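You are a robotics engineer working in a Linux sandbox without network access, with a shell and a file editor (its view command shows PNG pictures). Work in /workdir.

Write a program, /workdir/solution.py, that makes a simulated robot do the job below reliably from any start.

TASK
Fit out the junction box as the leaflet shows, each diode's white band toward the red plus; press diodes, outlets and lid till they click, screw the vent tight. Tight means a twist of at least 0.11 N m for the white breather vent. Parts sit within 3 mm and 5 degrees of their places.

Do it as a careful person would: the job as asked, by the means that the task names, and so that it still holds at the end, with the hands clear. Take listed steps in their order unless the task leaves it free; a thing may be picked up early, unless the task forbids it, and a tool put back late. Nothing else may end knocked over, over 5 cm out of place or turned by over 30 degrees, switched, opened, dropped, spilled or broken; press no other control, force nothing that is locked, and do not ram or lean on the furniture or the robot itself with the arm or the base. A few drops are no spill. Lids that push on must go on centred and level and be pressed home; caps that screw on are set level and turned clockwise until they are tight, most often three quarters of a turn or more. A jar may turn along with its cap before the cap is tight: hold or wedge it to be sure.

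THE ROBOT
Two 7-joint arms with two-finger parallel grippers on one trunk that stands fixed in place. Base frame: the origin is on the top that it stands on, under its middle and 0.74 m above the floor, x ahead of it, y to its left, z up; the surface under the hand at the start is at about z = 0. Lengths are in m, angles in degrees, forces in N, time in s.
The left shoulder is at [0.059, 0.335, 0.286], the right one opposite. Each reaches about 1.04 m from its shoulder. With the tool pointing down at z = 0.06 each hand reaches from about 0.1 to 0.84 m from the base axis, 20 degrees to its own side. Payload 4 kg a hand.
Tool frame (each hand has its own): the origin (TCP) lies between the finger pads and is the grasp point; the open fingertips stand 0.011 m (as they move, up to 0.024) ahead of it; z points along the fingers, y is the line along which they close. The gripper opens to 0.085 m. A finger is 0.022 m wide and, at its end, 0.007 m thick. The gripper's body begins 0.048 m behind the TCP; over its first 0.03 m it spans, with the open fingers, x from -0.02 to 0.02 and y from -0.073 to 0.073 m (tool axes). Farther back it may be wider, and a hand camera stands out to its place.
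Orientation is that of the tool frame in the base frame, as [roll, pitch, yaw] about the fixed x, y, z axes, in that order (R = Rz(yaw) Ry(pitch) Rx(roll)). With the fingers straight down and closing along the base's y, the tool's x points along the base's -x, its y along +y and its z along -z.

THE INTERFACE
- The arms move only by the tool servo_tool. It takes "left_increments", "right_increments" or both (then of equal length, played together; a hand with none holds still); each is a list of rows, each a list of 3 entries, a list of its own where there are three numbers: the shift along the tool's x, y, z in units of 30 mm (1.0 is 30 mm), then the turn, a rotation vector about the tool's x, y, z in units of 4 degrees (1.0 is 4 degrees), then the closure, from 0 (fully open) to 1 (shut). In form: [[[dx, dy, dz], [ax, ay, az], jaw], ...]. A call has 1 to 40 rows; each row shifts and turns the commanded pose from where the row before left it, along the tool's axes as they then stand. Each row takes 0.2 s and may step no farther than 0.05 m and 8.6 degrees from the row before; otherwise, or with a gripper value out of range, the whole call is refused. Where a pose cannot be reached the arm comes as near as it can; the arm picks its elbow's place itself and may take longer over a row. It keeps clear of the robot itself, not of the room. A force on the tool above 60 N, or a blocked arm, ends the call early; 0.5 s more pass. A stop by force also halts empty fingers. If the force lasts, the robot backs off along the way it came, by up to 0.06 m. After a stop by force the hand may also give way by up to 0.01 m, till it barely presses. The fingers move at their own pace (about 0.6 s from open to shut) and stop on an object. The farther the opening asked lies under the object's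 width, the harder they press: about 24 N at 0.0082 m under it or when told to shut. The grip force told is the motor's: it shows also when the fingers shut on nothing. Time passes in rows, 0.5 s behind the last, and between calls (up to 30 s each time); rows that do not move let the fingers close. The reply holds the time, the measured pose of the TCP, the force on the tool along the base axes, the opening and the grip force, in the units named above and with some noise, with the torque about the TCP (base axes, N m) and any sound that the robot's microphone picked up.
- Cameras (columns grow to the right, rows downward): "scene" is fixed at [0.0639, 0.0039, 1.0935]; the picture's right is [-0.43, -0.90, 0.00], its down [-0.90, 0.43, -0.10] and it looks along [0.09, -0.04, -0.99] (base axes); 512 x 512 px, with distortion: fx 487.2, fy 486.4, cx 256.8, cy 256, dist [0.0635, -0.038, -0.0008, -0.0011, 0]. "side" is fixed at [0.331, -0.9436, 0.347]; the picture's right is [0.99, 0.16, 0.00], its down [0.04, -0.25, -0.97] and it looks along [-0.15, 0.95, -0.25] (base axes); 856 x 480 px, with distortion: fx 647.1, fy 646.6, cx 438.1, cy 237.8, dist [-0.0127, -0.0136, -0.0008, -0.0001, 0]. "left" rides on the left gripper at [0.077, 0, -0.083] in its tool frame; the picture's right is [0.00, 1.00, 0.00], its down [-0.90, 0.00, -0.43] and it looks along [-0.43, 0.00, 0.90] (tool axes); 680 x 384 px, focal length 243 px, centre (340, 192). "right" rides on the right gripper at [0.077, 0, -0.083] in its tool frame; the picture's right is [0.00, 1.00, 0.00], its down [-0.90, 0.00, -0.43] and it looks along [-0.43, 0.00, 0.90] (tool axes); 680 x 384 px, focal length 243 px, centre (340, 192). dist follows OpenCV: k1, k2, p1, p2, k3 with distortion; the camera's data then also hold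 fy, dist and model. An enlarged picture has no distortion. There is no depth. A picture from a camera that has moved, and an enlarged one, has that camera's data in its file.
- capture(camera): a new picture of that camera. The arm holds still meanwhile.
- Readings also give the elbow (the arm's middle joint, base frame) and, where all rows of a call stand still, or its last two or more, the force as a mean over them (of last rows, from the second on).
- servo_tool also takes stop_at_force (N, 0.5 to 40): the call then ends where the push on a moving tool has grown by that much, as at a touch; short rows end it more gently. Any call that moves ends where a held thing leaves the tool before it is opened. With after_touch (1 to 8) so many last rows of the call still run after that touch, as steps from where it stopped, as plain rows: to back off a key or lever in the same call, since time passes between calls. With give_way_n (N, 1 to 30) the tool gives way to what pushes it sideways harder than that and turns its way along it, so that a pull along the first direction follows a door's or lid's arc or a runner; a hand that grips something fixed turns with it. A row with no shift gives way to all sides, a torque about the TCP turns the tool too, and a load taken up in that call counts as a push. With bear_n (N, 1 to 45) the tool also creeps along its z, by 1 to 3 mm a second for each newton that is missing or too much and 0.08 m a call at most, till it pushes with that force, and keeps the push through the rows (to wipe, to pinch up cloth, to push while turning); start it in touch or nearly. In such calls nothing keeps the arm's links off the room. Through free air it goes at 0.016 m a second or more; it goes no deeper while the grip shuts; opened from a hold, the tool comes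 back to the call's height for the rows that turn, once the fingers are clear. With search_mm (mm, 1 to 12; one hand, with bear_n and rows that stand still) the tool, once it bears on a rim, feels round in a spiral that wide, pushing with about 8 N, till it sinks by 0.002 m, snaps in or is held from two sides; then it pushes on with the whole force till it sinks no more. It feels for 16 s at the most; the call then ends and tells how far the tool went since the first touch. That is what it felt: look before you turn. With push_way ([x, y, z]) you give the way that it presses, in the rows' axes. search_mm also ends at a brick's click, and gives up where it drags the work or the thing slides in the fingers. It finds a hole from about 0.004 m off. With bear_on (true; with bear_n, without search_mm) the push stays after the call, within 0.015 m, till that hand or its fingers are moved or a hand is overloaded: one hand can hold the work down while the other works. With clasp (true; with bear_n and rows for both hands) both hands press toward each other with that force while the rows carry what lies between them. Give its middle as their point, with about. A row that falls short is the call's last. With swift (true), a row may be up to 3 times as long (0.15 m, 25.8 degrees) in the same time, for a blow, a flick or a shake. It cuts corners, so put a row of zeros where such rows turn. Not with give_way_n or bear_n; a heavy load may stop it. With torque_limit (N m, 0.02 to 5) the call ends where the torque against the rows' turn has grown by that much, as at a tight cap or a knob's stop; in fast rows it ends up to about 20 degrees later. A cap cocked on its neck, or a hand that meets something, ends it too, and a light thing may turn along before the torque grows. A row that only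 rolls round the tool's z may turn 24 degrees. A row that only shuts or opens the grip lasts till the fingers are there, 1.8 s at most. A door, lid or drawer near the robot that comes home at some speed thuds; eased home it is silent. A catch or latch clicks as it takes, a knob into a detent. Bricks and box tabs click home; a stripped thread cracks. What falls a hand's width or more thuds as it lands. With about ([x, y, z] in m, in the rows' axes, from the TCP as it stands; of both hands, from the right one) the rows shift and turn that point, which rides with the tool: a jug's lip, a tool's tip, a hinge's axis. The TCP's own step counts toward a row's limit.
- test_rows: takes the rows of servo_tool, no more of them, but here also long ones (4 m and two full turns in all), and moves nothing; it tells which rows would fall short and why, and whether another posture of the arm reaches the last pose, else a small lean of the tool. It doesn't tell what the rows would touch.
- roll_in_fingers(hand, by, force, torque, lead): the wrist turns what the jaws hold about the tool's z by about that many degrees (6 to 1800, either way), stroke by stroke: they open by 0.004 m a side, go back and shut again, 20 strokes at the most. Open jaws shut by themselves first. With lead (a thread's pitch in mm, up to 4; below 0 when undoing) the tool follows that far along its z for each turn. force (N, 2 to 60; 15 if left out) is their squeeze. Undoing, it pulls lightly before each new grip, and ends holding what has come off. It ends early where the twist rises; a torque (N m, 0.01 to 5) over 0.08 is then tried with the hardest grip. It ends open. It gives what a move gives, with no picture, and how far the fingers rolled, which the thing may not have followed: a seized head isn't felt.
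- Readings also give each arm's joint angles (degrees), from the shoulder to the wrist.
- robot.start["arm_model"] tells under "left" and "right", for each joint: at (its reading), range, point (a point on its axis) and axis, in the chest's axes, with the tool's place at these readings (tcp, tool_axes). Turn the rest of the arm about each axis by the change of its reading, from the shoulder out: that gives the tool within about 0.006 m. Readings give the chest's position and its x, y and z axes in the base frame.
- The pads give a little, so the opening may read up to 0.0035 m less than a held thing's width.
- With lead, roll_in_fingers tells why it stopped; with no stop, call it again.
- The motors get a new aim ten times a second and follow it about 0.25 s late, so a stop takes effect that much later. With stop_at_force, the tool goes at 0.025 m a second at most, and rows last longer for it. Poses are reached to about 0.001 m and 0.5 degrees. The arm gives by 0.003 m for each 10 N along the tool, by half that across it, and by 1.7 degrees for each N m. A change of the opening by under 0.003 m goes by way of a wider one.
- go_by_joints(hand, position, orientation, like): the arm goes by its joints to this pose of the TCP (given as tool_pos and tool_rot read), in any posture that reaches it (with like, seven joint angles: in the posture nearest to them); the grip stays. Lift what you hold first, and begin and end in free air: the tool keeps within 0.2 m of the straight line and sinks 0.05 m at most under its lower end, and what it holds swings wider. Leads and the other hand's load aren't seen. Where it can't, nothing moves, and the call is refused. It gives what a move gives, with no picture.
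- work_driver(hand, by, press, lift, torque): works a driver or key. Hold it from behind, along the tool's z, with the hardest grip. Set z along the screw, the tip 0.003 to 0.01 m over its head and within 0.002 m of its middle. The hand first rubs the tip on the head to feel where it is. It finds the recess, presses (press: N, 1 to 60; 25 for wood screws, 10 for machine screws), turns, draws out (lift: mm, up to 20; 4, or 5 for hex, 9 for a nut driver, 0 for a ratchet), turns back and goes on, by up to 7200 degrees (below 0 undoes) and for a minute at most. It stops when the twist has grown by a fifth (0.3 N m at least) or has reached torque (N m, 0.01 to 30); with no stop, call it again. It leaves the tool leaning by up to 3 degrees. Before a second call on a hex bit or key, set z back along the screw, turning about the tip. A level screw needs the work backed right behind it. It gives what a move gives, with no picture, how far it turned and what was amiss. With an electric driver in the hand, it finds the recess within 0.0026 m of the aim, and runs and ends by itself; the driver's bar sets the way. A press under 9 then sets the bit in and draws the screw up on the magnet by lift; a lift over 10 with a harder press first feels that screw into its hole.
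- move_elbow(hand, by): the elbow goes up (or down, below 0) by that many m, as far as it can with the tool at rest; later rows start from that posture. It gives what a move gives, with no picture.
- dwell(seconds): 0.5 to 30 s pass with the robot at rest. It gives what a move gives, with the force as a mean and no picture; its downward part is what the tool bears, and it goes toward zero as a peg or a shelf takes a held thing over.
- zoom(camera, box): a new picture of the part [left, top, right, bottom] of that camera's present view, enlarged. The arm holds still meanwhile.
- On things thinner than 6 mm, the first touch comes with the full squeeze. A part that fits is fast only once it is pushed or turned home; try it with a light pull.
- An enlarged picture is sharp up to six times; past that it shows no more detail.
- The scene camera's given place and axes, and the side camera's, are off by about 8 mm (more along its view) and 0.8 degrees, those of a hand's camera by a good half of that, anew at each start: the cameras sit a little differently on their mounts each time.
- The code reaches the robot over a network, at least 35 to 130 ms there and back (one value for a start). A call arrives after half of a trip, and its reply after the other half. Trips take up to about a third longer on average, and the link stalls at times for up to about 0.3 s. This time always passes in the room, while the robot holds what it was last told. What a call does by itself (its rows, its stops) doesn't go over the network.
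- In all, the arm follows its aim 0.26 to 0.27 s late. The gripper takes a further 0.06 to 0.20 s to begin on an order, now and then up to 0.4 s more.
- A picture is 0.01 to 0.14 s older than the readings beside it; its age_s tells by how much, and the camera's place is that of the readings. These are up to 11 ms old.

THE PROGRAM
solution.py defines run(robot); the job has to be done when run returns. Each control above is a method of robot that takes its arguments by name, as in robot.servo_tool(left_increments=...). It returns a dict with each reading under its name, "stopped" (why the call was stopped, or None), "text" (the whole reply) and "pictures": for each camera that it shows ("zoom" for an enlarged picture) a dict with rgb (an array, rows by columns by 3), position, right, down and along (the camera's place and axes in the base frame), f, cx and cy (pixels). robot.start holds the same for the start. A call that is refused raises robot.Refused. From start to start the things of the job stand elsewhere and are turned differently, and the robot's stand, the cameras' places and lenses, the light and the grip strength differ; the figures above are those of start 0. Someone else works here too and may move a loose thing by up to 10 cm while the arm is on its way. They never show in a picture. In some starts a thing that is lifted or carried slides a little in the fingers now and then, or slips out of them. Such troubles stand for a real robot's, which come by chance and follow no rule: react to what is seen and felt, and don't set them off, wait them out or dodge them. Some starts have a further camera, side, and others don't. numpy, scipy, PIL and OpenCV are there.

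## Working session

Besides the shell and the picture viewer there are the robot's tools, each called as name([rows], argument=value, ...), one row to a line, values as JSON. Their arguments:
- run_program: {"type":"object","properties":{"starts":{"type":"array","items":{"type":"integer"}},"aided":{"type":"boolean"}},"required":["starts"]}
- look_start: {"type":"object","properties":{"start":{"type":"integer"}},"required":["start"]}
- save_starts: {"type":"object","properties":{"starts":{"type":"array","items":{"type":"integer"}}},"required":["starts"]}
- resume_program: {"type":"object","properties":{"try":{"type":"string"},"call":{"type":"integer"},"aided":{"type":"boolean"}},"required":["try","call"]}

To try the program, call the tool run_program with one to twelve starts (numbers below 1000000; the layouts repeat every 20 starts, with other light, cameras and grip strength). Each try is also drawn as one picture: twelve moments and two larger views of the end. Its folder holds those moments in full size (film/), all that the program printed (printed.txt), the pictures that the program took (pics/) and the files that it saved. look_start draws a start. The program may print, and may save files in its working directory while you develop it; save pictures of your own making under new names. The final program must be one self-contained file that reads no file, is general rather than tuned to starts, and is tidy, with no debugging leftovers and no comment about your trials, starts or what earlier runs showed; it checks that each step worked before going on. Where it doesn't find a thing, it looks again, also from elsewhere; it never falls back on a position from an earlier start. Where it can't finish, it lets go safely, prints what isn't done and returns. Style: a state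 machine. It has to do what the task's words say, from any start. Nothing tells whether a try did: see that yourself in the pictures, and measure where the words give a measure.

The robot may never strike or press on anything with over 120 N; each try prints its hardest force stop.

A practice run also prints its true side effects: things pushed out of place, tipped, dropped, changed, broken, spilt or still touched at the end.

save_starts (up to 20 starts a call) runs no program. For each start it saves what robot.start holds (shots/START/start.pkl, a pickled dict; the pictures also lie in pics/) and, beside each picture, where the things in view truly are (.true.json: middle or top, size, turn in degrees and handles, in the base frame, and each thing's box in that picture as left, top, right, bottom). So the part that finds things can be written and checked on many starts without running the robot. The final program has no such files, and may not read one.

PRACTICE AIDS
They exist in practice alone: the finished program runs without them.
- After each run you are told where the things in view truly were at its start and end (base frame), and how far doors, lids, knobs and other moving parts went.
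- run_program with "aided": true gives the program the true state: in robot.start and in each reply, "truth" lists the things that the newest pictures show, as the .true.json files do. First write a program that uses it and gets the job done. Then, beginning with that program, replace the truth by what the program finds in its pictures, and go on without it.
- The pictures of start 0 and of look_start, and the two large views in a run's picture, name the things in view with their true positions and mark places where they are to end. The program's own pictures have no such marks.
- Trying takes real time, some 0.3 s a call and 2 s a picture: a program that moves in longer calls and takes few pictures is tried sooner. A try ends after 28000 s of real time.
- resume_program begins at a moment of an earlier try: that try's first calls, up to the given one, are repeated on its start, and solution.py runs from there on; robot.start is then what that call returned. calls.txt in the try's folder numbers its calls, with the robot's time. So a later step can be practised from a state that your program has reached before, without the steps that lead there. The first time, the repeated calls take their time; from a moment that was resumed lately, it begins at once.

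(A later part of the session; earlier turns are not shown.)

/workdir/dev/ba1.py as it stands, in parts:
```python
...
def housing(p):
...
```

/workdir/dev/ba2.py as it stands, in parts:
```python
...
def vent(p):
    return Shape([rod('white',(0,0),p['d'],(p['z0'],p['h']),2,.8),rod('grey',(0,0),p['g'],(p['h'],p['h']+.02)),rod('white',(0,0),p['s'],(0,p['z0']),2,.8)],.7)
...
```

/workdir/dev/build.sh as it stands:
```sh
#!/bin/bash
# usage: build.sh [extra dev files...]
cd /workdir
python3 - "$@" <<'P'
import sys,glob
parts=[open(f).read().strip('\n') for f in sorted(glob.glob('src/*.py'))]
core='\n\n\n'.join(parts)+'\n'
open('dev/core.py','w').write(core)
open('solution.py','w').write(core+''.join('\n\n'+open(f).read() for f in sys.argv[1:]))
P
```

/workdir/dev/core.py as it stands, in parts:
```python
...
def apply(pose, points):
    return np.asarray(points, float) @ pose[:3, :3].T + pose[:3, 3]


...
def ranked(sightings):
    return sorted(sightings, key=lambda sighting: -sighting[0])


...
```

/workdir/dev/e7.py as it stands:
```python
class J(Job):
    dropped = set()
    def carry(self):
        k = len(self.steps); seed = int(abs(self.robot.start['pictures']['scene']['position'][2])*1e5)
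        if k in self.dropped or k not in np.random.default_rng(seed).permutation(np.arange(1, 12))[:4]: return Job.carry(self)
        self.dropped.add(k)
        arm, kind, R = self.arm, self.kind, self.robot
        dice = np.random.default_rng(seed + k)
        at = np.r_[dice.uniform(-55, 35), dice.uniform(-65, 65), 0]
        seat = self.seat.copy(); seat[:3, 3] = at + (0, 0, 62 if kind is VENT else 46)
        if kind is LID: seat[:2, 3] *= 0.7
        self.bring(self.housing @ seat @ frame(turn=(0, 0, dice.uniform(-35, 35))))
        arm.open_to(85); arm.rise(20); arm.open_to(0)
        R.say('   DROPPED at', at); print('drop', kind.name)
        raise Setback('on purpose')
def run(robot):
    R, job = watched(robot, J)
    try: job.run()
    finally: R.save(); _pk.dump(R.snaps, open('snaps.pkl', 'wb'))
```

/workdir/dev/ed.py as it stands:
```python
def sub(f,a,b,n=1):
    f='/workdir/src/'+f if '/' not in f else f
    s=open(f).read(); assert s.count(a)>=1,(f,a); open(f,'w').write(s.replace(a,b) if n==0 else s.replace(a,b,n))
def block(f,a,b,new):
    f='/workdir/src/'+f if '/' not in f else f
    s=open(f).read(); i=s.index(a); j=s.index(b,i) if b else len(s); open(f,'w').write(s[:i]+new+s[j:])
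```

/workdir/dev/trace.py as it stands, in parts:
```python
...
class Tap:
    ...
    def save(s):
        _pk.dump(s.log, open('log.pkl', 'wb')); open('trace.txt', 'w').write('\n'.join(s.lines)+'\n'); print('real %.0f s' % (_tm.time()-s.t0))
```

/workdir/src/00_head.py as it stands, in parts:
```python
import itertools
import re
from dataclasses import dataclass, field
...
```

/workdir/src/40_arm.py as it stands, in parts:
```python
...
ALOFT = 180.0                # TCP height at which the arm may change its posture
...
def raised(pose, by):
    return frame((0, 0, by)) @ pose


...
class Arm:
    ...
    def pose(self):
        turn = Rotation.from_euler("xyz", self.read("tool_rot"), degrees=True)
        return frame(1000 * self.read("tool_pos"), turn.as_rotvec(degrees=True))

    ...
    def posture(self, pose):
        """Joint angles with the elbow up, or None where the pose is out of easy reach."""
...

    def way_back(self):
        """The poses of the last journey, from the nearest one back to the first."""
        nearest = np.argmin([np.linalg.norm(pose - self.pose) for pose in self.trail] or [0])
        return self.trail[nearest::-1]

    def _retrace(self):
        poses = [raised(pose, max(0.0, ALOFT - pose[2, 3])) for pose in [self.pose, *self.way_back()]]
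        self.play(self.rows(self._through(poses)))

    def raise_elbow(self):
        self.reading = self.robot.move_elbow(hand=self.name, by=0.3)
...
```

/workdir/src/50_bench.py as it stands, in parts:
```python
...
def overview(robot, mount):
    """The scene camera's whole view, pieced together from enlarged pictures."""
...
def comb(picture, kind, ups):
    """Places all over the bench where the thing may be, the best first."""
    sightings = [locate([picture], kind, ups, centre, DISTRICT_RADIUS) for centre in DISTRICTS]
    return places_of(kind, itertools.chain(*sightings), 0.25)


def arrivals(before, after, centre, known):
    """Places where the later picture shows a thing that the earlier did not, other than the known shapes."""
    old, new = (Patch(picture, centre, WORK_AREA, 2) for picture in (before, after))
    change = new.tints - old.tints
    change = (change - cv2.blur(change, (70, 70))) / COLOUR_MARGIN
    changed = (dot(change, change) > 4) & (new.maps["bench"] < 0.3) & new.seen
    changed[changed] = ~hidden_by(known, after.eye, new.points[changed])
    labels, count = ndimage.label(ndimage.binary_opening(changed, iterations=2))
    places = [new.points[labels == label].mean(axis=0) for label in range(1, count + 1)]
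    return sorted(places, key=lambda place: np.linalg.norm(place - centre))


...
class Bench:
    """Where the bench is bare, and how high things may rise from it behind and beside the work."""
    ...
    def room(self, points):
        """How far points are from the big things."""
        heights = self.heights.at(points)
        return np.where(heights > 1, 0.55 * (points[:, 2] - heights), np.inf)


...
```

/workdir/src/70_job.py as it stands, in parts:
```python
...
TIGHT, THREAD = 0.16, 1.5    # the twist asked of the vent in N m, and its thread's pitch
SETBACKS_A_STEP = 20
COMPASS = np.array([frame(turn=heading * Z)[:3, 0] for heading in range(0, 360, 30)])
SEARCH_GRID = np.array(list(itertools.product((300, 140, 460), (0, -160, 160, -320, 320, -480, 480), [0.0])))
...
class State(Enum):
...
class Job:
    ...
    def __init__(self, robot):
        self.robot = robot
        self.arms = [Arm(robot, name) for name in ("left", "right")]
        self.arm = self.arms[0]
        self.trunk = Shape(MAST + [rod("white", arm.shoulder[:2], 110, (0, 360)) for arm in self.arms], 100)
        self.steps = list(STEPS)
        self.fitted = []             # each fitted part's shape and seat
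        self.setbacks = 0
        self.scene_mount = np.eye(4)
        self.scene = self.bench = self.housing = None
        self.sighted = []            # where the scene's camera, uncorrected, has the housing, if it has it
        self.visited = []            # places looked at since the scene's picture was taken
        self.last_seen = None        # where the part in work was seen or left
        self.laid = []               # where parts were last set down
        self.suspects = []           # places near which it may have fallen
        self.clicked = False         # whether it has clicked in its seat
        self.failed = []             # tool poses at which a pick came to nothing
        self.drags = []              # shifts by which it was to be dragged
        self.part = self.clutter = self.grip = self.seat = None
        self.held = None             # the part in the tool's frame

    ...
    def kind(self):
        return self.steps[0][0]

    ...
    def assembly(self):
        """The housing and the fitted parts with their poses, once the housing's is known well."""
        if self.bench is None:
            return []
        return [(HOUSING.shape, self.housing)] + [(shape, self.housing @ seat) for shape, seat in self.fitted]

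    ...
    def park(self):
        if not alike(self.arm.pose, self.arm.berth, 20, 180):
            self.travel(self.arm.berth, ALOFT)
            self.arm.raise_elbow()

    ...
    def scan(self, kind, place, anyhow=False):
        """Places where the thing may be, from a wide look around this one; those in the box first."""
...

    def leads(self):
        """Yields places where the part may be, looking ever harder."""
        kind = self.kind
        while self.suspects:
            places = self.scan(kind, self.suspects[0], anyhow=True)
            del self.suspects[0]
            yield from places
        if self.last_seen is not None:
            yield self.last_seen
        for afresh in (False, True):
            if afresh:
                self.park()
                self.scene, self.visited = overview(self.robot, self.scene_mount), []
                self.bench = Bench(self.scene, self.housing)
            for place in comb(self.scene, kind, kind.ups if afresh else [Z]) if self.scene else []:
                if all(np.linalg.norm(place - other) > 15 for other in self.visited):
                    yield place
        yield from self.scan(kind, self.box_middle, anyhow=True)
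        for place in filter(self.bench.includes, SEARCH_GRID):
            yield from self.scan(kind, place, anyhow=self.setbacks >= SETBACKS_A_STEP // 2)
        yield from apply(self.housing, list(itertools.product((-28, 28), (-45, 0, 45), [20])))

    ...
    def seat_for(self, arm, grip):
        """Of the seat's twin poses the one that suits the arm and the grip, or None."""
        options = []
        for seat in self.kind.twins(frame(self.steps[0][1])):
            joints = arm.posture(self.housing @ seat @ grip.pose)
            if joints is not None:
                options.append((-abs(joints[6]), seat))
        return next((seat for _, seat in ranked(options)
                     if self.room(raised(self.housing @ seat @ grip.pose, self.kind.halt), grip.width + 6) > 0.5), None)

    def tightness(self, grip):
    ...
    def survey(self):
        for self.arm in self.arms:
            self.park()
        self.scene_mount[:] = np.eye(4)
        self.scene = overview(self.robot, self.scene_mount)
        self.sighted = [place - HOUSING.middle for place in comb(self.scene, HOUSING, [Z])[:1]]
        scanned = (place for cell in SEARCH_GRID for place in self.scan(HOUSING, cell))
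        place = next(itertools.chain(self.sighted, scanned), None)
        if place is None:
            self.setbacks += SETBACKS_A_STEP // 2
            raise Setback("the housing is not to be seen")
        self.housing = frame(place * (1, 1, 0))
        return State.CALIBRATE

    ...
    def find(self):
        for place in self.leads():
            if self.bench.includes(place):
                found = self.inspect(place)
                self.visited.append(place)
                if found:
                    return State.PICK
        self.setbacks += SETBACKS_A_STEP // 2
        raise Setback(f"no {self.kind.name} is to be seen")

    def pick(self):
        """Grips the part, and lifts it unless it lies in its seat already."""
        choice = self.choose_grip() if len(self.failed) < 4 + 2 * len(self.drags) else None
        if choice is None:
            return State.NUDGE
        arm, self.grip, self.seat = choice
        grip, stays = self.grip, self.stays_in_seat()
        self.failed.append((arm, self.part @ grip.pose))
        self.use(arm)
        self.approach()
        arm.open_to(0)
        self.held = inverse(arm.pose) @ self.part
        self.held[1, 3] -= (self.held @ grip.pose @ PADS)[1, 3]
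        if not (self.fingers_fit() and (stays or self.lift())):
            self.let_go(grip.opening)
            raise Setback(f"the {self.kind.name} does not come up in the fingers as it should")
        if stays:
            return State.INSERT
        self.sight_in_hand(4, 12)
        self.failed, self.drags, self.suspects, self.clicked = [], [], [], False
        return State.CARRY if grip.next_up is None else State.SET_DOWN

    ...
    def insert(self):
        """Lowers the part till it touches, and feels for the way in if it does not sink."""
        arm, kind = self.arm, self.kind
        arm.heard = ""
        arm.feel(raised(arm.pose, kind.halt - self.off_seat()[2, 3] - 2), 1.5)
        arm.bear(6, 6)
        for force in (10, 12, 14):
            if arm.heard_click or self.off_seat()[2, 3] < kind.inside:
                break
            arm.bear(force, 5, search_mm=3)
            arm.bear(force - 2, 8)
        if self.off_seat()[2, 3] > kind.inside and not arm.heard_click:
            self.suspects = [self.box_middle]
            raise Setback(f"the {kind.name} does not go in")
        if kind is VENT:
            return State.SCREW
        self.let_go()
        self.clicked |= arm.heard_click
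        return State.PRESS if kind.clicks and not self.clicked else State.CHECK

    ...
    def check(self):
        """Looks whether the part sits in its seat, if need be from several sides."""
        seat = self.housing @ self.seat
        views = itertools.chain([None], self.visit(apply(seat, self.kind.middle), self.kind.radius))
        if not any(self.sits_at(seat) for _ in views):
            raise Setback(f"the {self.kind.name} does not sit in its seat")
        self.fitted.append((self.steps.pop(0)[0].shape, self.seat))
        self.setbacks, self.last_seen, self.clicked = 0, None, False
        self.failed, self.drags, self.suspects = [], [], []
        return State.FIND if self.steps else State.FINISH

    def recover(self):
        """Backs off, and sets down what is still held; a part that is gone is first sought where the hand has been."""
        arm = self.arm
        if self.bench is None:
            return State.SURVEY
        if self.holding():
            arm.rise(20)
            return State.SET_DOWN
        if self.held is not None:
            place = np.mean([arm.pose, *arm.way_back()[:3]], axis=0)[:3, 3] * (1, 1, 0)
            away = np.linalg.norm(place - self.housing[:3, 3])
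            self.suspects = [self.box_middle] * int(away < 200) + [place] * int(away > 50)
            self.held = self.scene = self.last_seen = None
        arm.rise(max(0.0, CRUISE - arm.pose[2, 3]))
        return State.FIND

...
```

```bash
cd /workdir; cat > /tmp/e.py <<'E'
from ed import *
J='70_job.py'
block(J,'''        kind = self.kind
        while self.suspects:''','''        for place in filter(self.bench.includes, SEARCH_GRID):''','''        kind = self.kind
        if self.maybe_in_box:
            yield from self.scan(kind, self.box_middle, anyhow=True)
        if self.last_seen is not None:
            yield self.last_seen
        if self.scene:
            yield from filter(self.is_new, comb(self.scene, kind, [Z]))
        self.park()
        self.scene, self.visited = overview(self.robot, self.scene_mount), []
        self.bench = Bench(self.scene, self.housing)
        yield from filter(self.is_new, comb(self.scene, kind, kind.ups))
        yield from filter(self.is_new, arrivals(self.first_scene, self.scene, self.housing, self.assembly())[:3])
        yield from self.scan(kind, self.box_middle, anyhow=True)
''')
sub(J,'''    def leads(self):''','''    def is_new(self, place):
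        return all(np.linalg.norm(place - other) > 15 for other in self.visited)

    def leads(self):''')
sub(J,'''        self.suspects = []           # places near which it may have fallen
''','''        self.maybe_in_box = False    # whether it may have fallen into the box
''')
sub(J,'''        self.laid = []               # where parts were last set down
''','')
sub(J,'''        self.last_seen = None        # where''','''        self.laid = []               # where parts were last set down
        self.last_seen = None        # where''')
sub(J,'self.scene = self.bench = self.housing = None','self.first_scene = self.scene = self.bench = self.housing = None')
sub(J,'''        self.scene = overview(self.robot, self.scene_mount)
        self.sighted''','''        self.first_scene = self.scene = overview(self.robot, self.scene_mount)
        self.sighted''')
sub(J,'''                if found:
                    return State.PICK''','''                if found:
                    self.maybe_in_box = False
                    return State.PICK''')
sub(J,'''        self.failed, self.drags, self.suspects, self.clicked = [], [], [], False
''','''        self.setbacks -= len(self.drags)
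        self.failed, self.drags, self.clicked = [], [], False
''')
sub(J,'self.suspects = [self.box_middle]\n','self.maybe_in_box = True\n')
sub(J,'''        self.setbacks, self.last_seen, self.clicked = 0, None, False
        self.failed, self.drags, self.suspects = [], [], []
''','''        self.setbacks, self.last_seen, self.clicked, self.failed, self.drags = 0, None, False, [], []
''')
sub(J,'''            place = np.mean([arm.pose, *arm.way_back()[:3]], axis=0)[:3, 3] * (1, 1, 0)
            away = np.linalg.norm(place - self.housing[:3, 3])
            self.suspects = [self.box_middle] * int(away < 200) + [place] * int(away > 50)
''','''            self.maybe_in_box = np.linalg.norm(arm.pose[:3, 3] - self.box_middle) < 250
''')
sub(J,'''"""Backs off, and sets down what is still held; a part that is gone is first sought where the hand has been."""''','''"""Backs off, and sets down what is still held; a part that is gone is sought anew."""''')
sub(J,'''            joints = arm.posture(self.housing @ seat @ grip.pose)
            if joints is not None:
                options.append((-abs(joints[6]), seat))
        return next((seat for _, seat in ranked(options)
                     if self.room(raised(self.housing @ seat @ grip.pose, self.kind.halt), grip.width + 6) > 0.5), None)
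''','''            tool = raised(self.housing @ seat @ grip.pose, self.kind.halt)
            joints = arm.posture(tool)
            if joints is not None and abs(joints[6]) < 164 and arm.posture(raised(tool, 45)) is not None:
                options.append((-abs(joints[6]), seat, tool))
        return next((seat for _, seat, tool in ranked(options) if self.room(tool, grip.width + 6) > 0.5), None)
''')
sub(J,'SETBACKS_A_STEP = 20','SETBACKS_A_STEP = 24')
sub('50_bench.py','''def arrivals(before, after, centre, known):
    """Places where the later picture shows a thing that the earlier did not, other than the known shapes."""
''','''def arrivals(before, after, housing, known):
    """Places where the later picture shows something new, other than the known shapes; nearest the housing first."""
    centre = apply(housing, 8 * Z)
''')
sub('40_arm.py','''    def way_back(self):
        """The poses of the last journey, from the nearest one back to the first."""
        nearest = np.argmin([np.linalg.norm(pose - self.pose) for pose in self.trail] or [0])
        return self.trail[nearest::-1]

    def _retrace(self):
        poses = [raised(pose, max(0.0, ALOFT - pose[2, 3])) for pose in [self.pose, *self.way_back()]]
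''','''    def _retrace(self):
        """Goes back along the last journey, high over the bench."""
        nearest = np.argmin([np.linalg.norm(pose - self.pose) for pose in self.trail] or [0])
        poses = [raised(pose, max(0.0, ALOFT - pose[2, 3])) for pose in [self.pose, *self.trail[nearest::-1]]]
''')
sub('00_head.py','import itertools\n','''"""Fits out the junction box: four terminal blocks, three diodes, two cable outlets, the lid and the vent.

The class Job is the state machine. After SURVEY and CALIBRATE each part in turn goes through

    FIND -> PICK -> CARRY -> INSERT -> PRESS or SCREW -> CHECK

A part that lies badly goes by way of NUDGE or SET_DOWN and is found anew. A state whose check fails
leads to RECOVER, and after too many setbacks to GIVE_UP. FINISH leaves the hands empty and clear.

Things are found by their colours, and measured by laying the edges of simple models on the pictures.
Lengths are in mm, angles in degrees and forces in N; poses are 4 x 4 matrices.
"""
import itertools
''')
E
PYTHONPATH=/workdir/dev python3 /tmp/e.py; grep -n suspects src/*.py dev/watch.py dev/e7.py dev/res.py dev/mkres.py; dev/build.sh; python3 -c "import solution"; awk 'length>120{print FILENAME": "FNR": "length}' src/*.py
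```

```text
src/70_job.py: 134: 125
src/70_job.py: 312: 126
```

run_program(starts=[59,58,49,48,51,57,56,53], aided=false)

```text
start 59: the program ran to its end; ended at 659 s after 394 calls; force stops 0; side effects: none; picture: runs/023_start59/film.png
truly, at the start (base frame, m): brass terminal block middle [0.157, 0.263, 0.005], turned -89.0 degrees; brass terminal block middle [0.48, -0.09, 0.005], turned 45.0 degrees; brass terminal block middle [0.307, 0.212, 0.005], turned 117.0 degrees; brass terminal block middle [0.178, 0.367, 0.005], turned -7.0 degrees; bypass diode middle [0.349, 0.313, 0.01], turned -65.0 degrees; bypass diode middle [0.488, 0.24, 0.01], turned -36.0 degrees; bypass diode middle [0.301, 0.285, 0.01], turned 47.0 degrees; red cable outlet middle [0.183, -0.14, 0.01], turned -32.0 degrees; blue cable outlet middle [0.257, -0.192, 0.01], turned -12.0 degrees; finned lid middle [0.432, -0.266, 0.011], turned 66.0 degrees; white breather vent middle [0.234, 0.099, 0.01], turned -174.0 degrees; junction box housing middle [0.378, 0.02, 0.021], turned -90.0 degrees; roller leaflet middle [0.636, 0.58, 0.133], turned -90.0 degrees; junction box leaflet middle [0.628, 0.03, 0.133], turned -89.0 degrees; scrap tray middle [0.428, 0.43, 0.015], turned -90.0 degrees; diode board middle [0.408, 0.21, 0.006], turned -90.0 degrees
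truly, at the end (base frame, m): brass terminal block middle [0.384, -0.019, 0.015], turned -89.0 degrees; brass terminal block middle [0.384, 0.007, 0.015], turned 91.0 degrees; brass terminal block middle [0.384, 0.059, 0.015], turned 91.0 degrees; bypass diode middle [0.384, 0.046, 0.023], turned -89.0 degrees; bypass diode middle [0.384, -0.006, 0.023], turned -89.0 degrees; bypass diode middle [0.384, 0.02, 0.023], turned -89.0 degrees; red cable outlet middle [0.328, 0.059, 0.026], turned -89.0 degrees; blue cable outlet middle [0.329, -0.019, 0.026], turned -89.0 degrees; finned lid middle [0.378, 0.02, 0.042], turned 91.0 degrees; white breather vent middle [0.378, 0.02, 0.056], turned 122.0 degrees; untidy teal t-shirt middle [0.316, -0.69, 0.008], its own corners (two of the hem, then the upper outer ends) [[0.125, -0.597, 0.002], [0.233, -0.51, 0.002], [0.131, -0.699, 0.008], [0.118, -0.623, 0.001]], the middle of its top edge [0.453, -0.503, 0.011], 33% lying open; roller parts board middle [0.368, 0.72, 0.01], turned -90.0 degrees; worn wheel middle [0.288, 0.44, 0.013], turned -90.0 degrees; new wheel middle [0.428, 0.72, 0.021], turned -90.0 degrees; scrap tray middle [0.428, 0.43, 0.015], turned -90.0 degrees
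All parts are fitted.

start 58: the program ran to its end; ended at 761 s after 442 calls; force stops 0; side effects: none; picture: runs/023_start58/film.png
truly, at the start (base frame, m): brass terminal block middle [0.222, -0.068, 0.005], turned 116.0 degrees; brass terminal block middle [0.291, -0.048, 0.005], turned -85.0 degrees; brass terminal block middle [0.241, 0.026, 0.005], turned -32.0 degrees; brass terminal block middle [0.319, 0.089, 0.005], turned -140.0 degrees; bypass diode middle [0.515, 0.086, 0.01], turned -28.0 degrees; bypass diode middle [0.295, -0.205, 0.007], turned 38.0 degrees; bypass diode middle [0.298, 0.187, 0.01], turned -18.0 degrees; red cable outlet middle [0.144, -0.246, 0.01], turned 132.0 degrees; blue cable outlet middle [0.256, -0.133, 0.01], turned 105.0 degrees; finned lid middle [0.42, -0.397, 0.011], turned 85.0 degrees; white breather vent middle [0.498, -0.089, 0.01], turned 46.0 degrees; junction box housing middle [0.378, -0.18, 0.021], turned -90.0 degrees; junction box leaflet middle [0.637, -0.18, 0.133], turned -90.0 degrees; diode board middle [0.408, 0.01, 0.006], turned -90.0 degrees; scrap tray middle [0.428, 0.23, 0.015], turned -90.0 degrees; worn wheel middle [0.288, 0.24, 0.013], turned -90.0 degrees
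truly, at the end (base frame, m): brass terminal block middle [0.383, -0.141, 0.015], turned 91.0 degrees; brass terminal block middle [0.384, -0.167, 0.015], turned -89.0 degrees; brass terminal block middle [0.385, -0.219, 0.015], turned -90.0 degrees; brass terminal block middle [0.384, -0.193, 0.015], turned 91.0 degrees; bypass diode middle [0.384, -0.181, 0.023], turned -89.0 degrees; bypass diode middle [0.384, -0.206, 0.023], turned -89.0 degrees; bypass diode middle [0.384, -0.154, 0.023], turned -89.0 degrees; red cable outlet middle [0.328, -0.142, 0.026], turned -90.0 degrees; blue cable outlet middle [0.329, -0.22, 0.026], turned -89.0 degrees; finned lid middle [0.378, -0.18, 0.042], turned -89.0 degrees; white breather vent middle [0.378, -0.18, 0.056], turned 42.0 degrees; roller parts board middle [0.368, 0.52, 0.01], turned -90.0 degrees; new wheel middle [0.428, 0.52, 0.021], turned -90.0 degrees; untidy teal t-shirt middle [0.316, -0.89, 0.008], its own corners (two of the hem, then the upper outer ends) [[0.125, -0.797, 0.002], [0.232, -0.71, 0.002], [0.13, -0.899, 0.008], [0.117, -0.823, 0.001]], the middle of its top edge [0.453, -0.703, 0.011], 33% lying open
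pick: the terminal block is not where it should be
All parts are fitted.

start 49: the program ran to its end; ended at 1436 s after 827 calls; force stops 0; side effects: none; picture: runs/023_start49/film.png
truly, at the start (base frame, m): brass terminal block middle [0.228, -0.078, 0.005], turned 37.0 degrees; brass terminal block middle [0.151, 0.169, 0.005], turned -7.0 degrees; brass terminal block middle [0.187, 0.028, 0.005], turned 69.0 degrees; brass terminal block middle [0.212, 0.238, 0.005], turned -108.0 degrees; bypass diode middle [0.083, 0.18, 0.01], turned 53.0 degrees; bypass diode middle [0.429, -0.03, 0.01], turned 104.0 degrees; bypass diode middle [0.379, 0.274, 0.007], turned -138.0 degrees; red cable outlet middle [0.253, 0.123, 0.01], turned 73.0 degrees; blue cable outlet middle [0.092, -0.233, 0.01], turned 93.0 degrees; finned lid middle [0.3, -0.211, 0.011], turned 172.0 degrees; white breather vent middle [0.446, -0.087, 0.01], turned -141.0 degrees; junction box leaflet middle [0.587, -0.03, 0.133], turned -90.0 degrees; diode board middle [0.369, 0.187, 0.006], turned -89.0 degrees; scrap tray middle [0.378, 0.38, 0.015], turned -90.0 degrees; junction box housing middle [0.328, -0.03, 0.021], turned -90.0 degrees; roller leaflet middle [0.586, 0.53, 0.133], turned -90.0 degrees
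truly, at the end (base frame, m): brass terminal block middle [0.334, -0.017, 0.015], turned -89.0 degrees; brass terminal block middle [0.333, 0.009, 0.015], turned -90.0 degrees; brass terminal block middle [0.334, -0.043, 0.015], turned 91.0 degrees; brass terminal block middle [0.334, -0.069, 0.015], turned 91.0 degrees; bypass diode middle [0.334, -0.004, 0.023], turned -89.0 degrees; bypass diode middle [0.334, -0.03, 0.023], turned -89.0 degrees; bypass diode middle [0.334, -0.055, 0.023], turned -89.0 degrees; red cable outlet middle [0.278, 0.009, 0.026], turned -89.0 degrees; blue cable outlet middle [0.279, -0.069, 0.026], turned -90.0 degrees; finned lid middle [0.328, -0.03, 0.041], turned 90.0 degrees; white breather vent middle [0.328, -0.03, 0.055], turned -127.0 degrees; untidy teal t-shirt middle [0.266, -0.74, 0.008], its own corners (two of the hem, then the upper outer ends) [[0.075, -0.647, 0.002], [0.183, -0.56, 0.002], [0.081, -0.749, 0.008], [0.068, -0.673, 0.001]], the middle of its top edge [0.403, -0.553, 0.011], 33% lying open; roller parts board middle [0.318, 0.67, 0.01], turned -90.0 degrees; new wheel middle [0.378, 0.67, 0.021], turned -90.0 degrees; worn wheel middle [0.238, 0.39, 0.013], turned -90.0 degrees; scrap tray middle [0.378, 0.38, 0.015], turned -90.0 degrees
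carry: stopped in row 8 (left hand): the held thing left the tool; the commanded pose is now the measured one
set_down: stopped in row 29 (left hand): the held thing left the tool; the commanded pose is now the measured one
carry: stopped in row 10 (right hand): the held thing left the tool; the commanded pose is now the measured one
pick: the terminal block is not where it should be
set_down: the arm finds no way to a pose
carry: stopped in row 15 (left hand): the held thing left the tool; the commanded pose is now the measured one
carry: stopped in row 14 (right hand): the held thing left the tool; the commanded pose is now the measured one
All parts are fitted.

start 48: the program ran to its end; ended at 735 s after 415 calls; force stops 0; side effects: none; picture: runs/023_start48/film.png
truly, at the start (base frame, m): brass terminal block middle [0.278, 0.233, 0.005], turned -17.0 degrees; brass terminal block middle [0.315, 0.157, 0.005], turned 164.0 degrees; brass terminal block middle [0.42, 0.325, 0.005], turned -60.0 degrees; brass terminal block middle [0.3, 0.343, 0.005], turned 72.0 degrees; bypass diode middle [0.364, -0.122, 0.01], turned -79.0 degrees; bypass diode middle [0.496, 0.078, 0.01], turned 31.0 degrees; bypass diode middle [0.3, 0.057, 0.01], turned 63.0 degrees; red cable outlet middle [0.197, -0.141, 0.01], turned -67.0 degrees; blue cable outlet middle [0.113, -0.188, 0.01], turned -174.0 degrees; finned lid middle [0.377, -0.236, 0.011], turned 37.0 degrees; white breather vent middle [0.239, 0.181, 0.01], turned -88.0 degrees; roller leaflet middle [0.637, 0.58, 0.133], turned -90.0 degrees; scrap tray middle [0.428, 0.43, 0.015], turned -90.0 degrees; junction box housing middle [0.378, 0.02, 0.021], turned -90.0 degrees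; worn wheel middle [0.288, 0.44, 0.013], turned -90.0 degrees; diode board middle [0.408, 0.21, 0.006], turned -90.0 degrees
truly, at the end (base frame, m): brass terminal block middle [0.384, 0.007, 0.015], turned -89.0 degrees; brass terminal block middle [0.385, -0.019, 0.015], turned 91.0 degrees; brass terminal block middle [0.384, 0.059, 0.015], turned 91.0 degrees; brass terminal block middle [0.384, 0.033, 0.015], turned -89.0 degrees; bypass diode middle [0.384, 0.02, 0.023], turned -89.0 degrees; bypass diode middle [0.384, 0.046, 0.023], turned -89.0 degrees; bypass diode middle [0.384, -0.006, 0.023], turned -89.0 degrees; red cable outlet middle [0.328, 0.059, 0.026], turned -89.0 degrees; blue cable outlet middle [0.329, -0.019, 0.026], turned -90.0 degrees; finned lid middle [0.378, 0.02, 0.042], turned 91.0 degrees; white breather vent middle [0.378, 0.02, 0.056], turned -107.0 degrees; untidy teal t-shirt middle [0.316, -0.69, 0.008], its own corners (two of the hem, then the upper outer ends) [[0.125, -0.597, 0.002], [0.232, -0.51, 0.002], [0.13, -0.699, 0.008], [0.117, -0.623, 0.001]], the middle of its top edge [0.453, -0.503, 0.011], 33% lying open; roller parts board middle [0.368, 0.72, 0.01], turned -90.0 degrees; worn wheel middle [0.288, 0.44, 0.013], turned -90.0 degrees; new wheel middle [0.428, 0.72, 0.021], turned -90.0 degrees; scrap tray middle [0.428, 0.43, 0.015], turned -90.0 degrees
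pick: the red outlet is not where it should be
All parts are fitted.

start 51: the program ran to its end; ended at 1247 s after 702 calls; force stops 0; side effects: none; picture: runs/023_start51/film.png
truly, at the start (base frame, m): brass terminal block middle [0.269, 0.325, 0.005], turned 151.0 degrees; brass terminal block middle [0.256, 0.126, 0.005], turned 149.0 degrees; brass terminal block middle [0.358, -0.113, 0.005], turned 14.0 degrees; brass terminal block middle [0.187, 0.233, 0.005], turned 13.0 degrees; bypass diode middle [0.268, 0.068, 0.01], turned 68.0 degrees; bypass diode middle [0.442, -0.122, 0.01], turned -93.0 degrees; bypass diode middle [0.488, 0.185, 0.01], turned 142.0 degrees; red cable outlet middle [0.231, -0.029, 0.01], turned 75.0 degrees; blue cable outlet middle [0.097, -0.221, 0.01], turned 160.0 degrees; finned lid middle [0.464, -0.274, 0.011], turned 61.0 degrees; white breather vent middle [0.225, 0.378, 0.01], turned -50.0 degrees; junction box leaflet middle [0.624, 0.037, 0.133], turned -92.0 degrees; scrap tray middle [0.428, 0.43, 0.015], turned -90.0 degrees; junction box housing middle [0.378, 0.02, 0.021], turned -90.0 degrees; roller leaflet middle [0.637, 0.58, 0.133], turned -90.0 degrees; worn wheel middle [0.288, 0.44, 0.013], turned -90.0 degrees
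truly, at the end (base frame, m): brass terminal block middle [0.384, 0.059, 0.015], turned 90.0 degrees; brass terminal block middle [0.384, -0.019, 0.015], turned 91.0 degrees; brass terminal block middle [0.384, 0.033, 0.015], turned -90.0 degrees; brass terminal block middle [0.384, 0.007, 0.015], turned 91.0 degrees; bypass diode middle [0.384, -0.006, 0.023], turned -90.0 degrees; bypass diode middle [0.384, 0.02, 0.023], turned -90.0 degrees; bypass diode middle [0.384, 0.046, 0.023], turned -90.0 degrees; red cable outlet middle [0.328, 0.059, 0.026], turned -90.0 degrees; blue cable outlet middle [0.329, -0.019, 0.026], turned -89.0 degrees; finned lid middle [0.378, 0.02, 0.042], turned 90.0 degrees; white breather vent middle [0.378, 0.02, 0.056], turned 13.0 degrees; untidy teal t-shirt middle [0.316, -0.69, 0.008], its own corners (two of the hem, then the upper outer ends) [[0.125, -0.597, 0.002], [0.232, -0.51, 0.002], [0.13, -0.699, 0.008], [0.117, -0.623, 0.001]], the middle of its top edge [0.453, -0.503, 0.011], 33% lying open; roller parts board middle [0.368, 0.72, 0.01], turned -90.0 degrees; worn wheel middle [0.288, 0.44, 0.013], turned -90.0 degrees; new wheel middle [0.428, 0.72, 0.021], turned -90.0 degrees; scrap tray middle [0.428, 0.43, 0.015], turned -90.0 degrees
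pick: the fingers do not hold the terminal block
pick: the diode is not where it should be
carry: stopped in row 9 (right hand): the held thing left the tool; the commanded pose is now the measured one
set_down: stopped in row 17 (right hand): the held thing left the tool; the commanded pose is now the measured one
All parts are fitted.

start 57: the program ran to its end; ended at 727 s after 437 calls; force stops 0; side effects: none; picture: runs/023_start57/film.png
truly, at the start (base frame, m): brass terminal block middle [0.102, -0.118, 0.005], turned -24.0 degrees; brass terminal block middle [0.403, 0.05, 0.005], turned 137.0 degrees; brass terminal block middle [0.389, -0.015, 0.005], turned 45.0 degrees; brass terminal block middle [0.22, 0.266, 0.005], turned -149.0 degrees; bypass diode middle [0.172, -0.069, 0.01], turned 152.0 degrees; bypass diode middle [0.101, 0.051, 0.01], turned 99.0 degrees; bypass diode middle [0.394, -0.092, 0.01], turned -20.0 degrees; red cable outlet middle [0.375, -0.387, 0.01], turned -169.0 degrees; blue cable outlet middle [0.141, -0.288, 0.01], turned 16.0 degrees; finned lid middle [0.289, -0.24, 0.011], turned 8.0 degrees; white breather vent middle [0.357, 0.229, 0.01], turned 29.0 degrees; junction box leaflet middle [0.537, -0.08, 0.133], turned -90.0 degrees; diode board middle [0.308, 0.11, 0.006], turned -90.0 degrees; junction box housing middle [0.278, -0.08, 0.021], turned -90.0 degrees; scrap tray middle [0.328, 0.33, 0.015], turned -90.0 degrees
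truly, at the end (base frame, m): brass terminal block middle [0.285, -0.119, 0.015], turned 91.0 degrees; brass terminal block middle [0.284, -0.067, 0.015], turned -89.0 degrees; brass terminal block middle [0.284, -0.093, 0.015], turned 90.0 degrees; brass terminal block middle [0.284, -0.04, 0.015], turned -89.0 degrees; bypass diode middle [0.284, -0.053, 0.023], turned -89.0 degrees; bypass diode middle [0.284, -0.106, 0.023], turned -89.0 degrees; bypass diode middle [0.284, -0.08, 0.023], turned -89.0 degrees; red cable outlet middle [0.228, -0.041, 0.026], turned -89.0 degrees; blue cable outlet middle [0.229, -0.119, 0.026], turned -89.0 degrees; finned lid middle [0.278, -0.08, 0.042], turned 91.0 degrees; white breather vent middle [0.278, -0.08, 0.056], turned -27.0 degrees; untidy teal t-shirt middle [0.216, -0.79, 0.008], its own corners (two of the hem, then the upper outer ends) [[0.025, -0.697, 0.002], [0.133, -0.61, 0.002], [0.031, -0.799, 0.008], [0.018, -0.723, 0.001]], the middle of its top edge [0.353, -0.603, 0.011], 33% lying open; worn wheel middle [0.188, 0.34, 0.013], turned -90.0 degrees; roller leaflet middle [0.537, 0.48, 0.133], turned -90.0 degrees; scrap tray middle [0.328, 0.33, 0.015], turned -90.0 degrees
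All parts are fitted.

start 56: the program ran to its end; ended at 754 s after 462 calls; force stops 0; side effects: none; picture: runs/023_start56/film.png
truly, at the start (base frame, m): brass terminal block middle [0.233, -0.172, 0.005], turned -118.0 degrees; brass terminal block middle [0.266, 0.09, 0.005], turned -138.0 degrees; brass terminal block middle [0.245, -0.028, 0.005], turned 8.0 degrees; brass terminal block middle [0.054, -0.216, 0.005], turned -1.0 degrees; bypass diode middle [0.285, 0.158, 0.01], turned 176.0 degrees; bypass diode middle [0.229, 0.025, 0.01], turned -169.0 degrees; bypass diode middle [0.415, -0.051, 0.01], turned 162.0 degrees; red cable outlet middle [0.16, 0.021, 0.01], turned -153.0 degrees; blue cable outlet middle [0.192, -0.09, 0.01], turned 159.0 degrees; finned lid middle [0.343, -0.354, 0.011], turned -149.0 degrees; white breather vent middle [0.124, 0.112, 0.01], turned 96.0 degrees; junction box leaflet middle [0.573, -0.092, 0.133], turned -92.0 degrees; diode board middle [0.358, 0.06, 0.006], turned -90.0 degrees; junction box housing middle [0.328, -0.13, 0.021], turned -90.0 degrees; scrap tray middle [0.378, 0.28, 0.015], turned -90.0 degrees; worn wheel middle [0.238, 0.29, 0.013], turned -90.0 degrees
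truly, at the end (base frame, m): brass terminal block middle [0.334, -0.117, 0.015], turned -90.0 degrees; brass terminal block middle [0.333, -0.091, 0.015], turned 91.0 degrees; brass terminal block middle [0.334, -0.143, 0.015], turned -89.0 degrees; brass terminal block middle [0.335, -0.169, 0.015], turned 91.0 degrees; bypass diode middle [0.334, -0.13, 0.023], turned -89.0 degrees; bypass diode middle [0.334, -0.104, 0.023], turned -89.0 degrees; bypass diode middle [0.334, -0.156, 0.023], turned -89.0 degrees; red cable outlet middle [0.278, -0.091, 0.026], turned -89.0 degrees; blue cable outlet middle [0.279, -0.169, 0.026], turned -90.0 degrees; finned lid middle [0.328, -0.13, 0.042], turned -89.0 degrees; white breather vent middle [0.328, -0.13, 0.056], turned -12.0 degrees; roller parts board middle [0.318, 0.57, 0.01], turned -90.0 degrees; new wheel middle [0.378, 0.57, 0.021], turned -90.0 degrees; untidy teal t-shirt middle [0.266, -0.84, 0.008], its own corners (two of the hem, then the upper outer ends) [[0.075, -0.747, 0.002], [0.183, -0.66, 0.002], [0.081, -0.849, 0.008], [0.068, -0.773, 0.001]], the middle of its top edge [0.403, -0.653, 0.011], 33% lying open; worn wheel middle [0.238, 0.29, 0.013], turned -90.0 degrees
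pick: the terminal block is not where it should be
All parts are fitted.

start 53: the program ran to its end; ended at 913 s after 512 calls; force stops 0; side effects: none; picture: runs/023_start53/film.png
truly, at the start (base frame, m): brass terminal block middle [0.281, 0.169, 0.005], turned -39.0 degrees; brass terminal block middle [0.316, 0.321, 0.005], turned -98.0 degrees; brass terminal block middle [0.484, 0.337, 0.005], turned 94.0 degrees; brass terminal block middle [0.26, 0.075, 0.005], turned 11.0 degrees; bypass diode middle [0.241, -0.053, 0.01], turned 10.0 degrees; bypass diode middle [0.302, 0.267, 0.01], turned -128.0 degrees; bypass diode middle [0.178, 0.3, 0.01], turned -11.0 degrees; red cable outlet middle [0.261, -0.122, 0.01], turned 47.0 degrees; blue cable outlet middle [0.157, -0.256, 0.01], turned -25.0 degrees; finned lid middle [0.416, -0.177, 0.011], turned -101.0 degrees; white breather vent middle [0.532, 0.285, 0.01], turned -12.0 degrees; junction box housing middle [0.378, 0.02, 0.021], turned -90.0 degrees; scrap tray middle [0.428, 0.43, 0.015], turned -90.0 degrees; junction box leaflet middle [0.637, 0.02, 0.133], turned -90.0 degrees; roller leaflet middle [0.637, 0.58, 0.133], turned -90.0 degrees; worn wheel middle [0.288, 0.44, 0.013], turned -90.0 degrees
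truly, at the end (base frame, m): brass terminal block middle [0.383, 0.059, 0.015], turned -89.0 degrees; brass terminal block middle [0.384, 0.033, 0.015], turned -89.0 degrees; brass terminal block middle [0.384, 0.007, 0.015], turned -89.0 degrees; brass terminal block middle [0.385, -0.019, 0.015], turned -89.0 degrees; bypass diode middle [0.384, 0.047, 0.023], turned -89.0 degrees; bypass diode middle [0.384, -0.005, 0.023], turned -89.0 degrees; red cable outlet middle [0.328, 0.059, 0.026], turned -89.0 degrees; blue cable outlet middle [0.329, -0.019, 0.026], turned -90.0 degrees; finned lid middle [0.378, 0.02, 0.042], turned -90.0 degrees; white breather vent middle [0.378, 0.02, 0.056], turned -110.0 degrees; untidy teal t-shirt middle [0.316, -0.69, 0.008], its own corners (two of the hem, then the upper outer ends) [[0.125, -0.597, 0.002], [0.232, -0.51, 0.002], [0.13, -0.699, 0.008], [0.117, -0.623, 0.001]], the middle of its top edge [0.453, -0.503, 0.011], 33% lying open; roller parts board middle [0.368, 0.72, 0.01], turned -90.0 degrees; worn wheel middle [0.288, 0.44, 0.013], turned -90.0 degrees; new wheel middle [0.428, 0.72, 0.021], turned -90.0 degrees; scrap tray middle [0.428, 0.43, 0.015], turned -90.0 degrees
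carry: stopped in row 12 (left hand): the held thing left the tool; the commanded pose is now the measured one
All parts are fitted.
```

View /workdir/runs/023_start49/film.png

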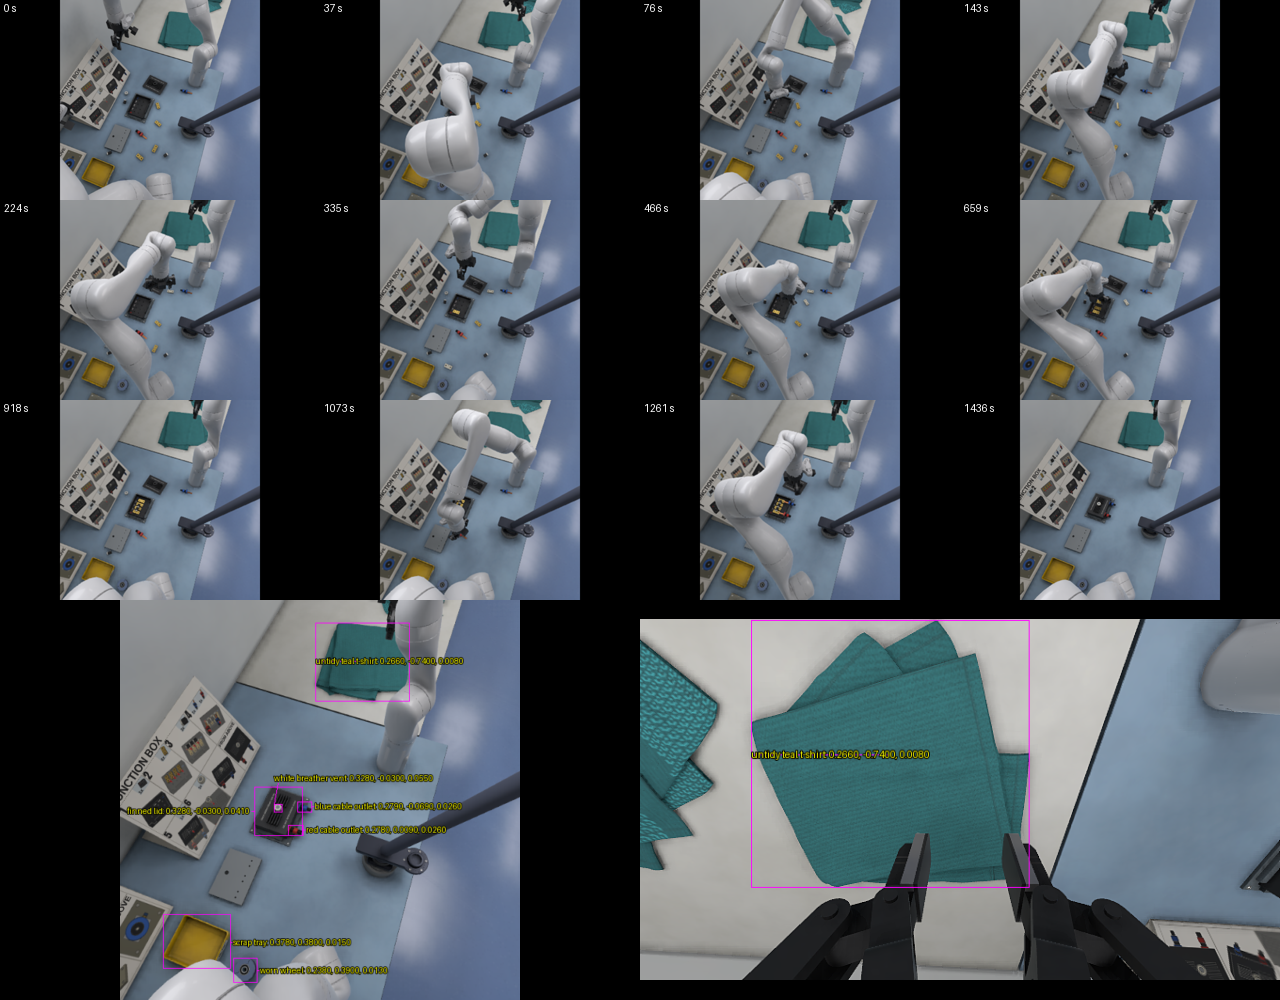

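```bash
cd /workdir; cp solution.py dev/safe_023.py; tail -22 runs/023_start49/calls.txt | cut -c1-260; ls runs/023_start49 runs/023_start49/film; du -sh runs; df -h . | tail -1
```

```text
806 1324.3 s servo_tool
807 1324.3 s zoom
808 1325.8 s servo_tool
809 1327.1 s servo_tool
810 1327.2 s zoom
811 1327.3 s test_rows
812 1329.8 s servo_tool
813 1329.9 s zoom
814 1330.0 s zoom
815 1331.3 s servo_tool
816 1332.3 s servo_tool
817 1334.2 s servo_tool
818 1335.9 s servo_tool
819 1399.0 s roll_in_fingers
820 1424.9 s roll_in_fingers
821 1426.1 s servo_tool
822 1427.5 s servo_tool
823 1427.5 s zoom
824 1428.5 s servo_tool
825 1428.6 s test_rows
826 1434.6 s servo_tool
827 1436.1 s move_elbow
runs/023_start49:
calls.txt
film
film.png
pics
printed.txt
solution.py

runs/023_start49/film:
00_0s.png
01_37s.png
02_76s.png
03_143s.png
04_224s.png
05_335s.png
06_466s.png
07_659s.png
08_918s.png
09_1073s.png
10_1261s.png
11_1436s.png
4.6G	runs
/dev/vda        252G  6.1G   76G   8% /
```

```bash
cd /workdir; grep -il crack runs/0*/trace.txt; grep -h "roll_in" runs/022_start2[57]/trace.txt | cut -c1-600; sed -i "s/print('real %.0f s' % (_tm.time()-s.t0))/import resource; print('real %.0f s, %d MB' % (_tm.time()-s.t0, resource.getrusage(0).ru_maxrss\/\/1024))/" dev/trace.py; dev/build.sh dev/trace.py dev/watch.py; python3 -c "import solution"; tail -c 300 dev/trace.py
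```

```text
 #764 1334.9 roll_in_fingers r {'by': 900, 'force': 15, 'torque': 0.16, 'lead': 1.5} [378.3, -79.6, 81.8] F [-0.4, -0.3, 0.3] M [-0.01, -0.01, 0.02] w 31.5 0.0 left_mean force: [-0.06, -0.03, 0.07] | right_mean force: [-0.11, 0.0, -0.22] | fingers rolled: 900.0 | strokes: 6
 #765 1360.2 roll_in_fingers r {'by': 900, 'force': 15, 'torque': 0.16, 'lead': 1.5} [378.0, -79.5, 81.2] F [-0.4, 0.2, -0.2] M [0.02, -0.02, -0.01] w 31.5 0.1 left_mean force: [0.08, -0.2, 0.22] | right_mean force: [-0.31, 0.24, 0.05] | fingers rolled: 166.0 | strokes: 3 | stopped: the twist at the wrist rose to the torque asked for
 #702 1217.2 roll_in_fingers l {'by': 900, 'force': 15, 'torque': 0.16, 'lead': 1.5} [377.4, -80.4, 80.9] F [0.3, -0.1, -0.2] M [-0.02, 0.02, 0.02] w 31.3 0.1 left_mean force: [0.3, -0.07, -0.02] | right_mean force: [-0.26, -0.04, 0.12] | fingers rolled: 900.0 | strokes: 6
 #703 1242.4 roll_in_fingers l {'by': 900, 'force': 15, 'torque': 0.16, 'lead': 1.5} [378.4, -80.6, 80.6] F [-0.1, -0.8, 0.5] M [0.0, -0.01, -0.02] w 31.3 0.0 left_mean force: [-0.04, -0.04, 0.06] | right_mean force: [-0.13, -0.23, 0.15] | fingers rolled: 170.0 | strokes: 3 | stopped: the twist at the wrist rose to the torque asked for
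gles'], s.last['right_joint angles'])
            return r
        return g
    def save(s):
        _pk.dump(s.log, open('log.pkl', 'wb')); open('trace.txt', 'w').write('\n'.join(s.lines)+'\n'); import resource; print('real %.0f s, %d MB' % (_tm.time()-s.t0, resource.getrusage(0).ru_maxrss//1024))
```

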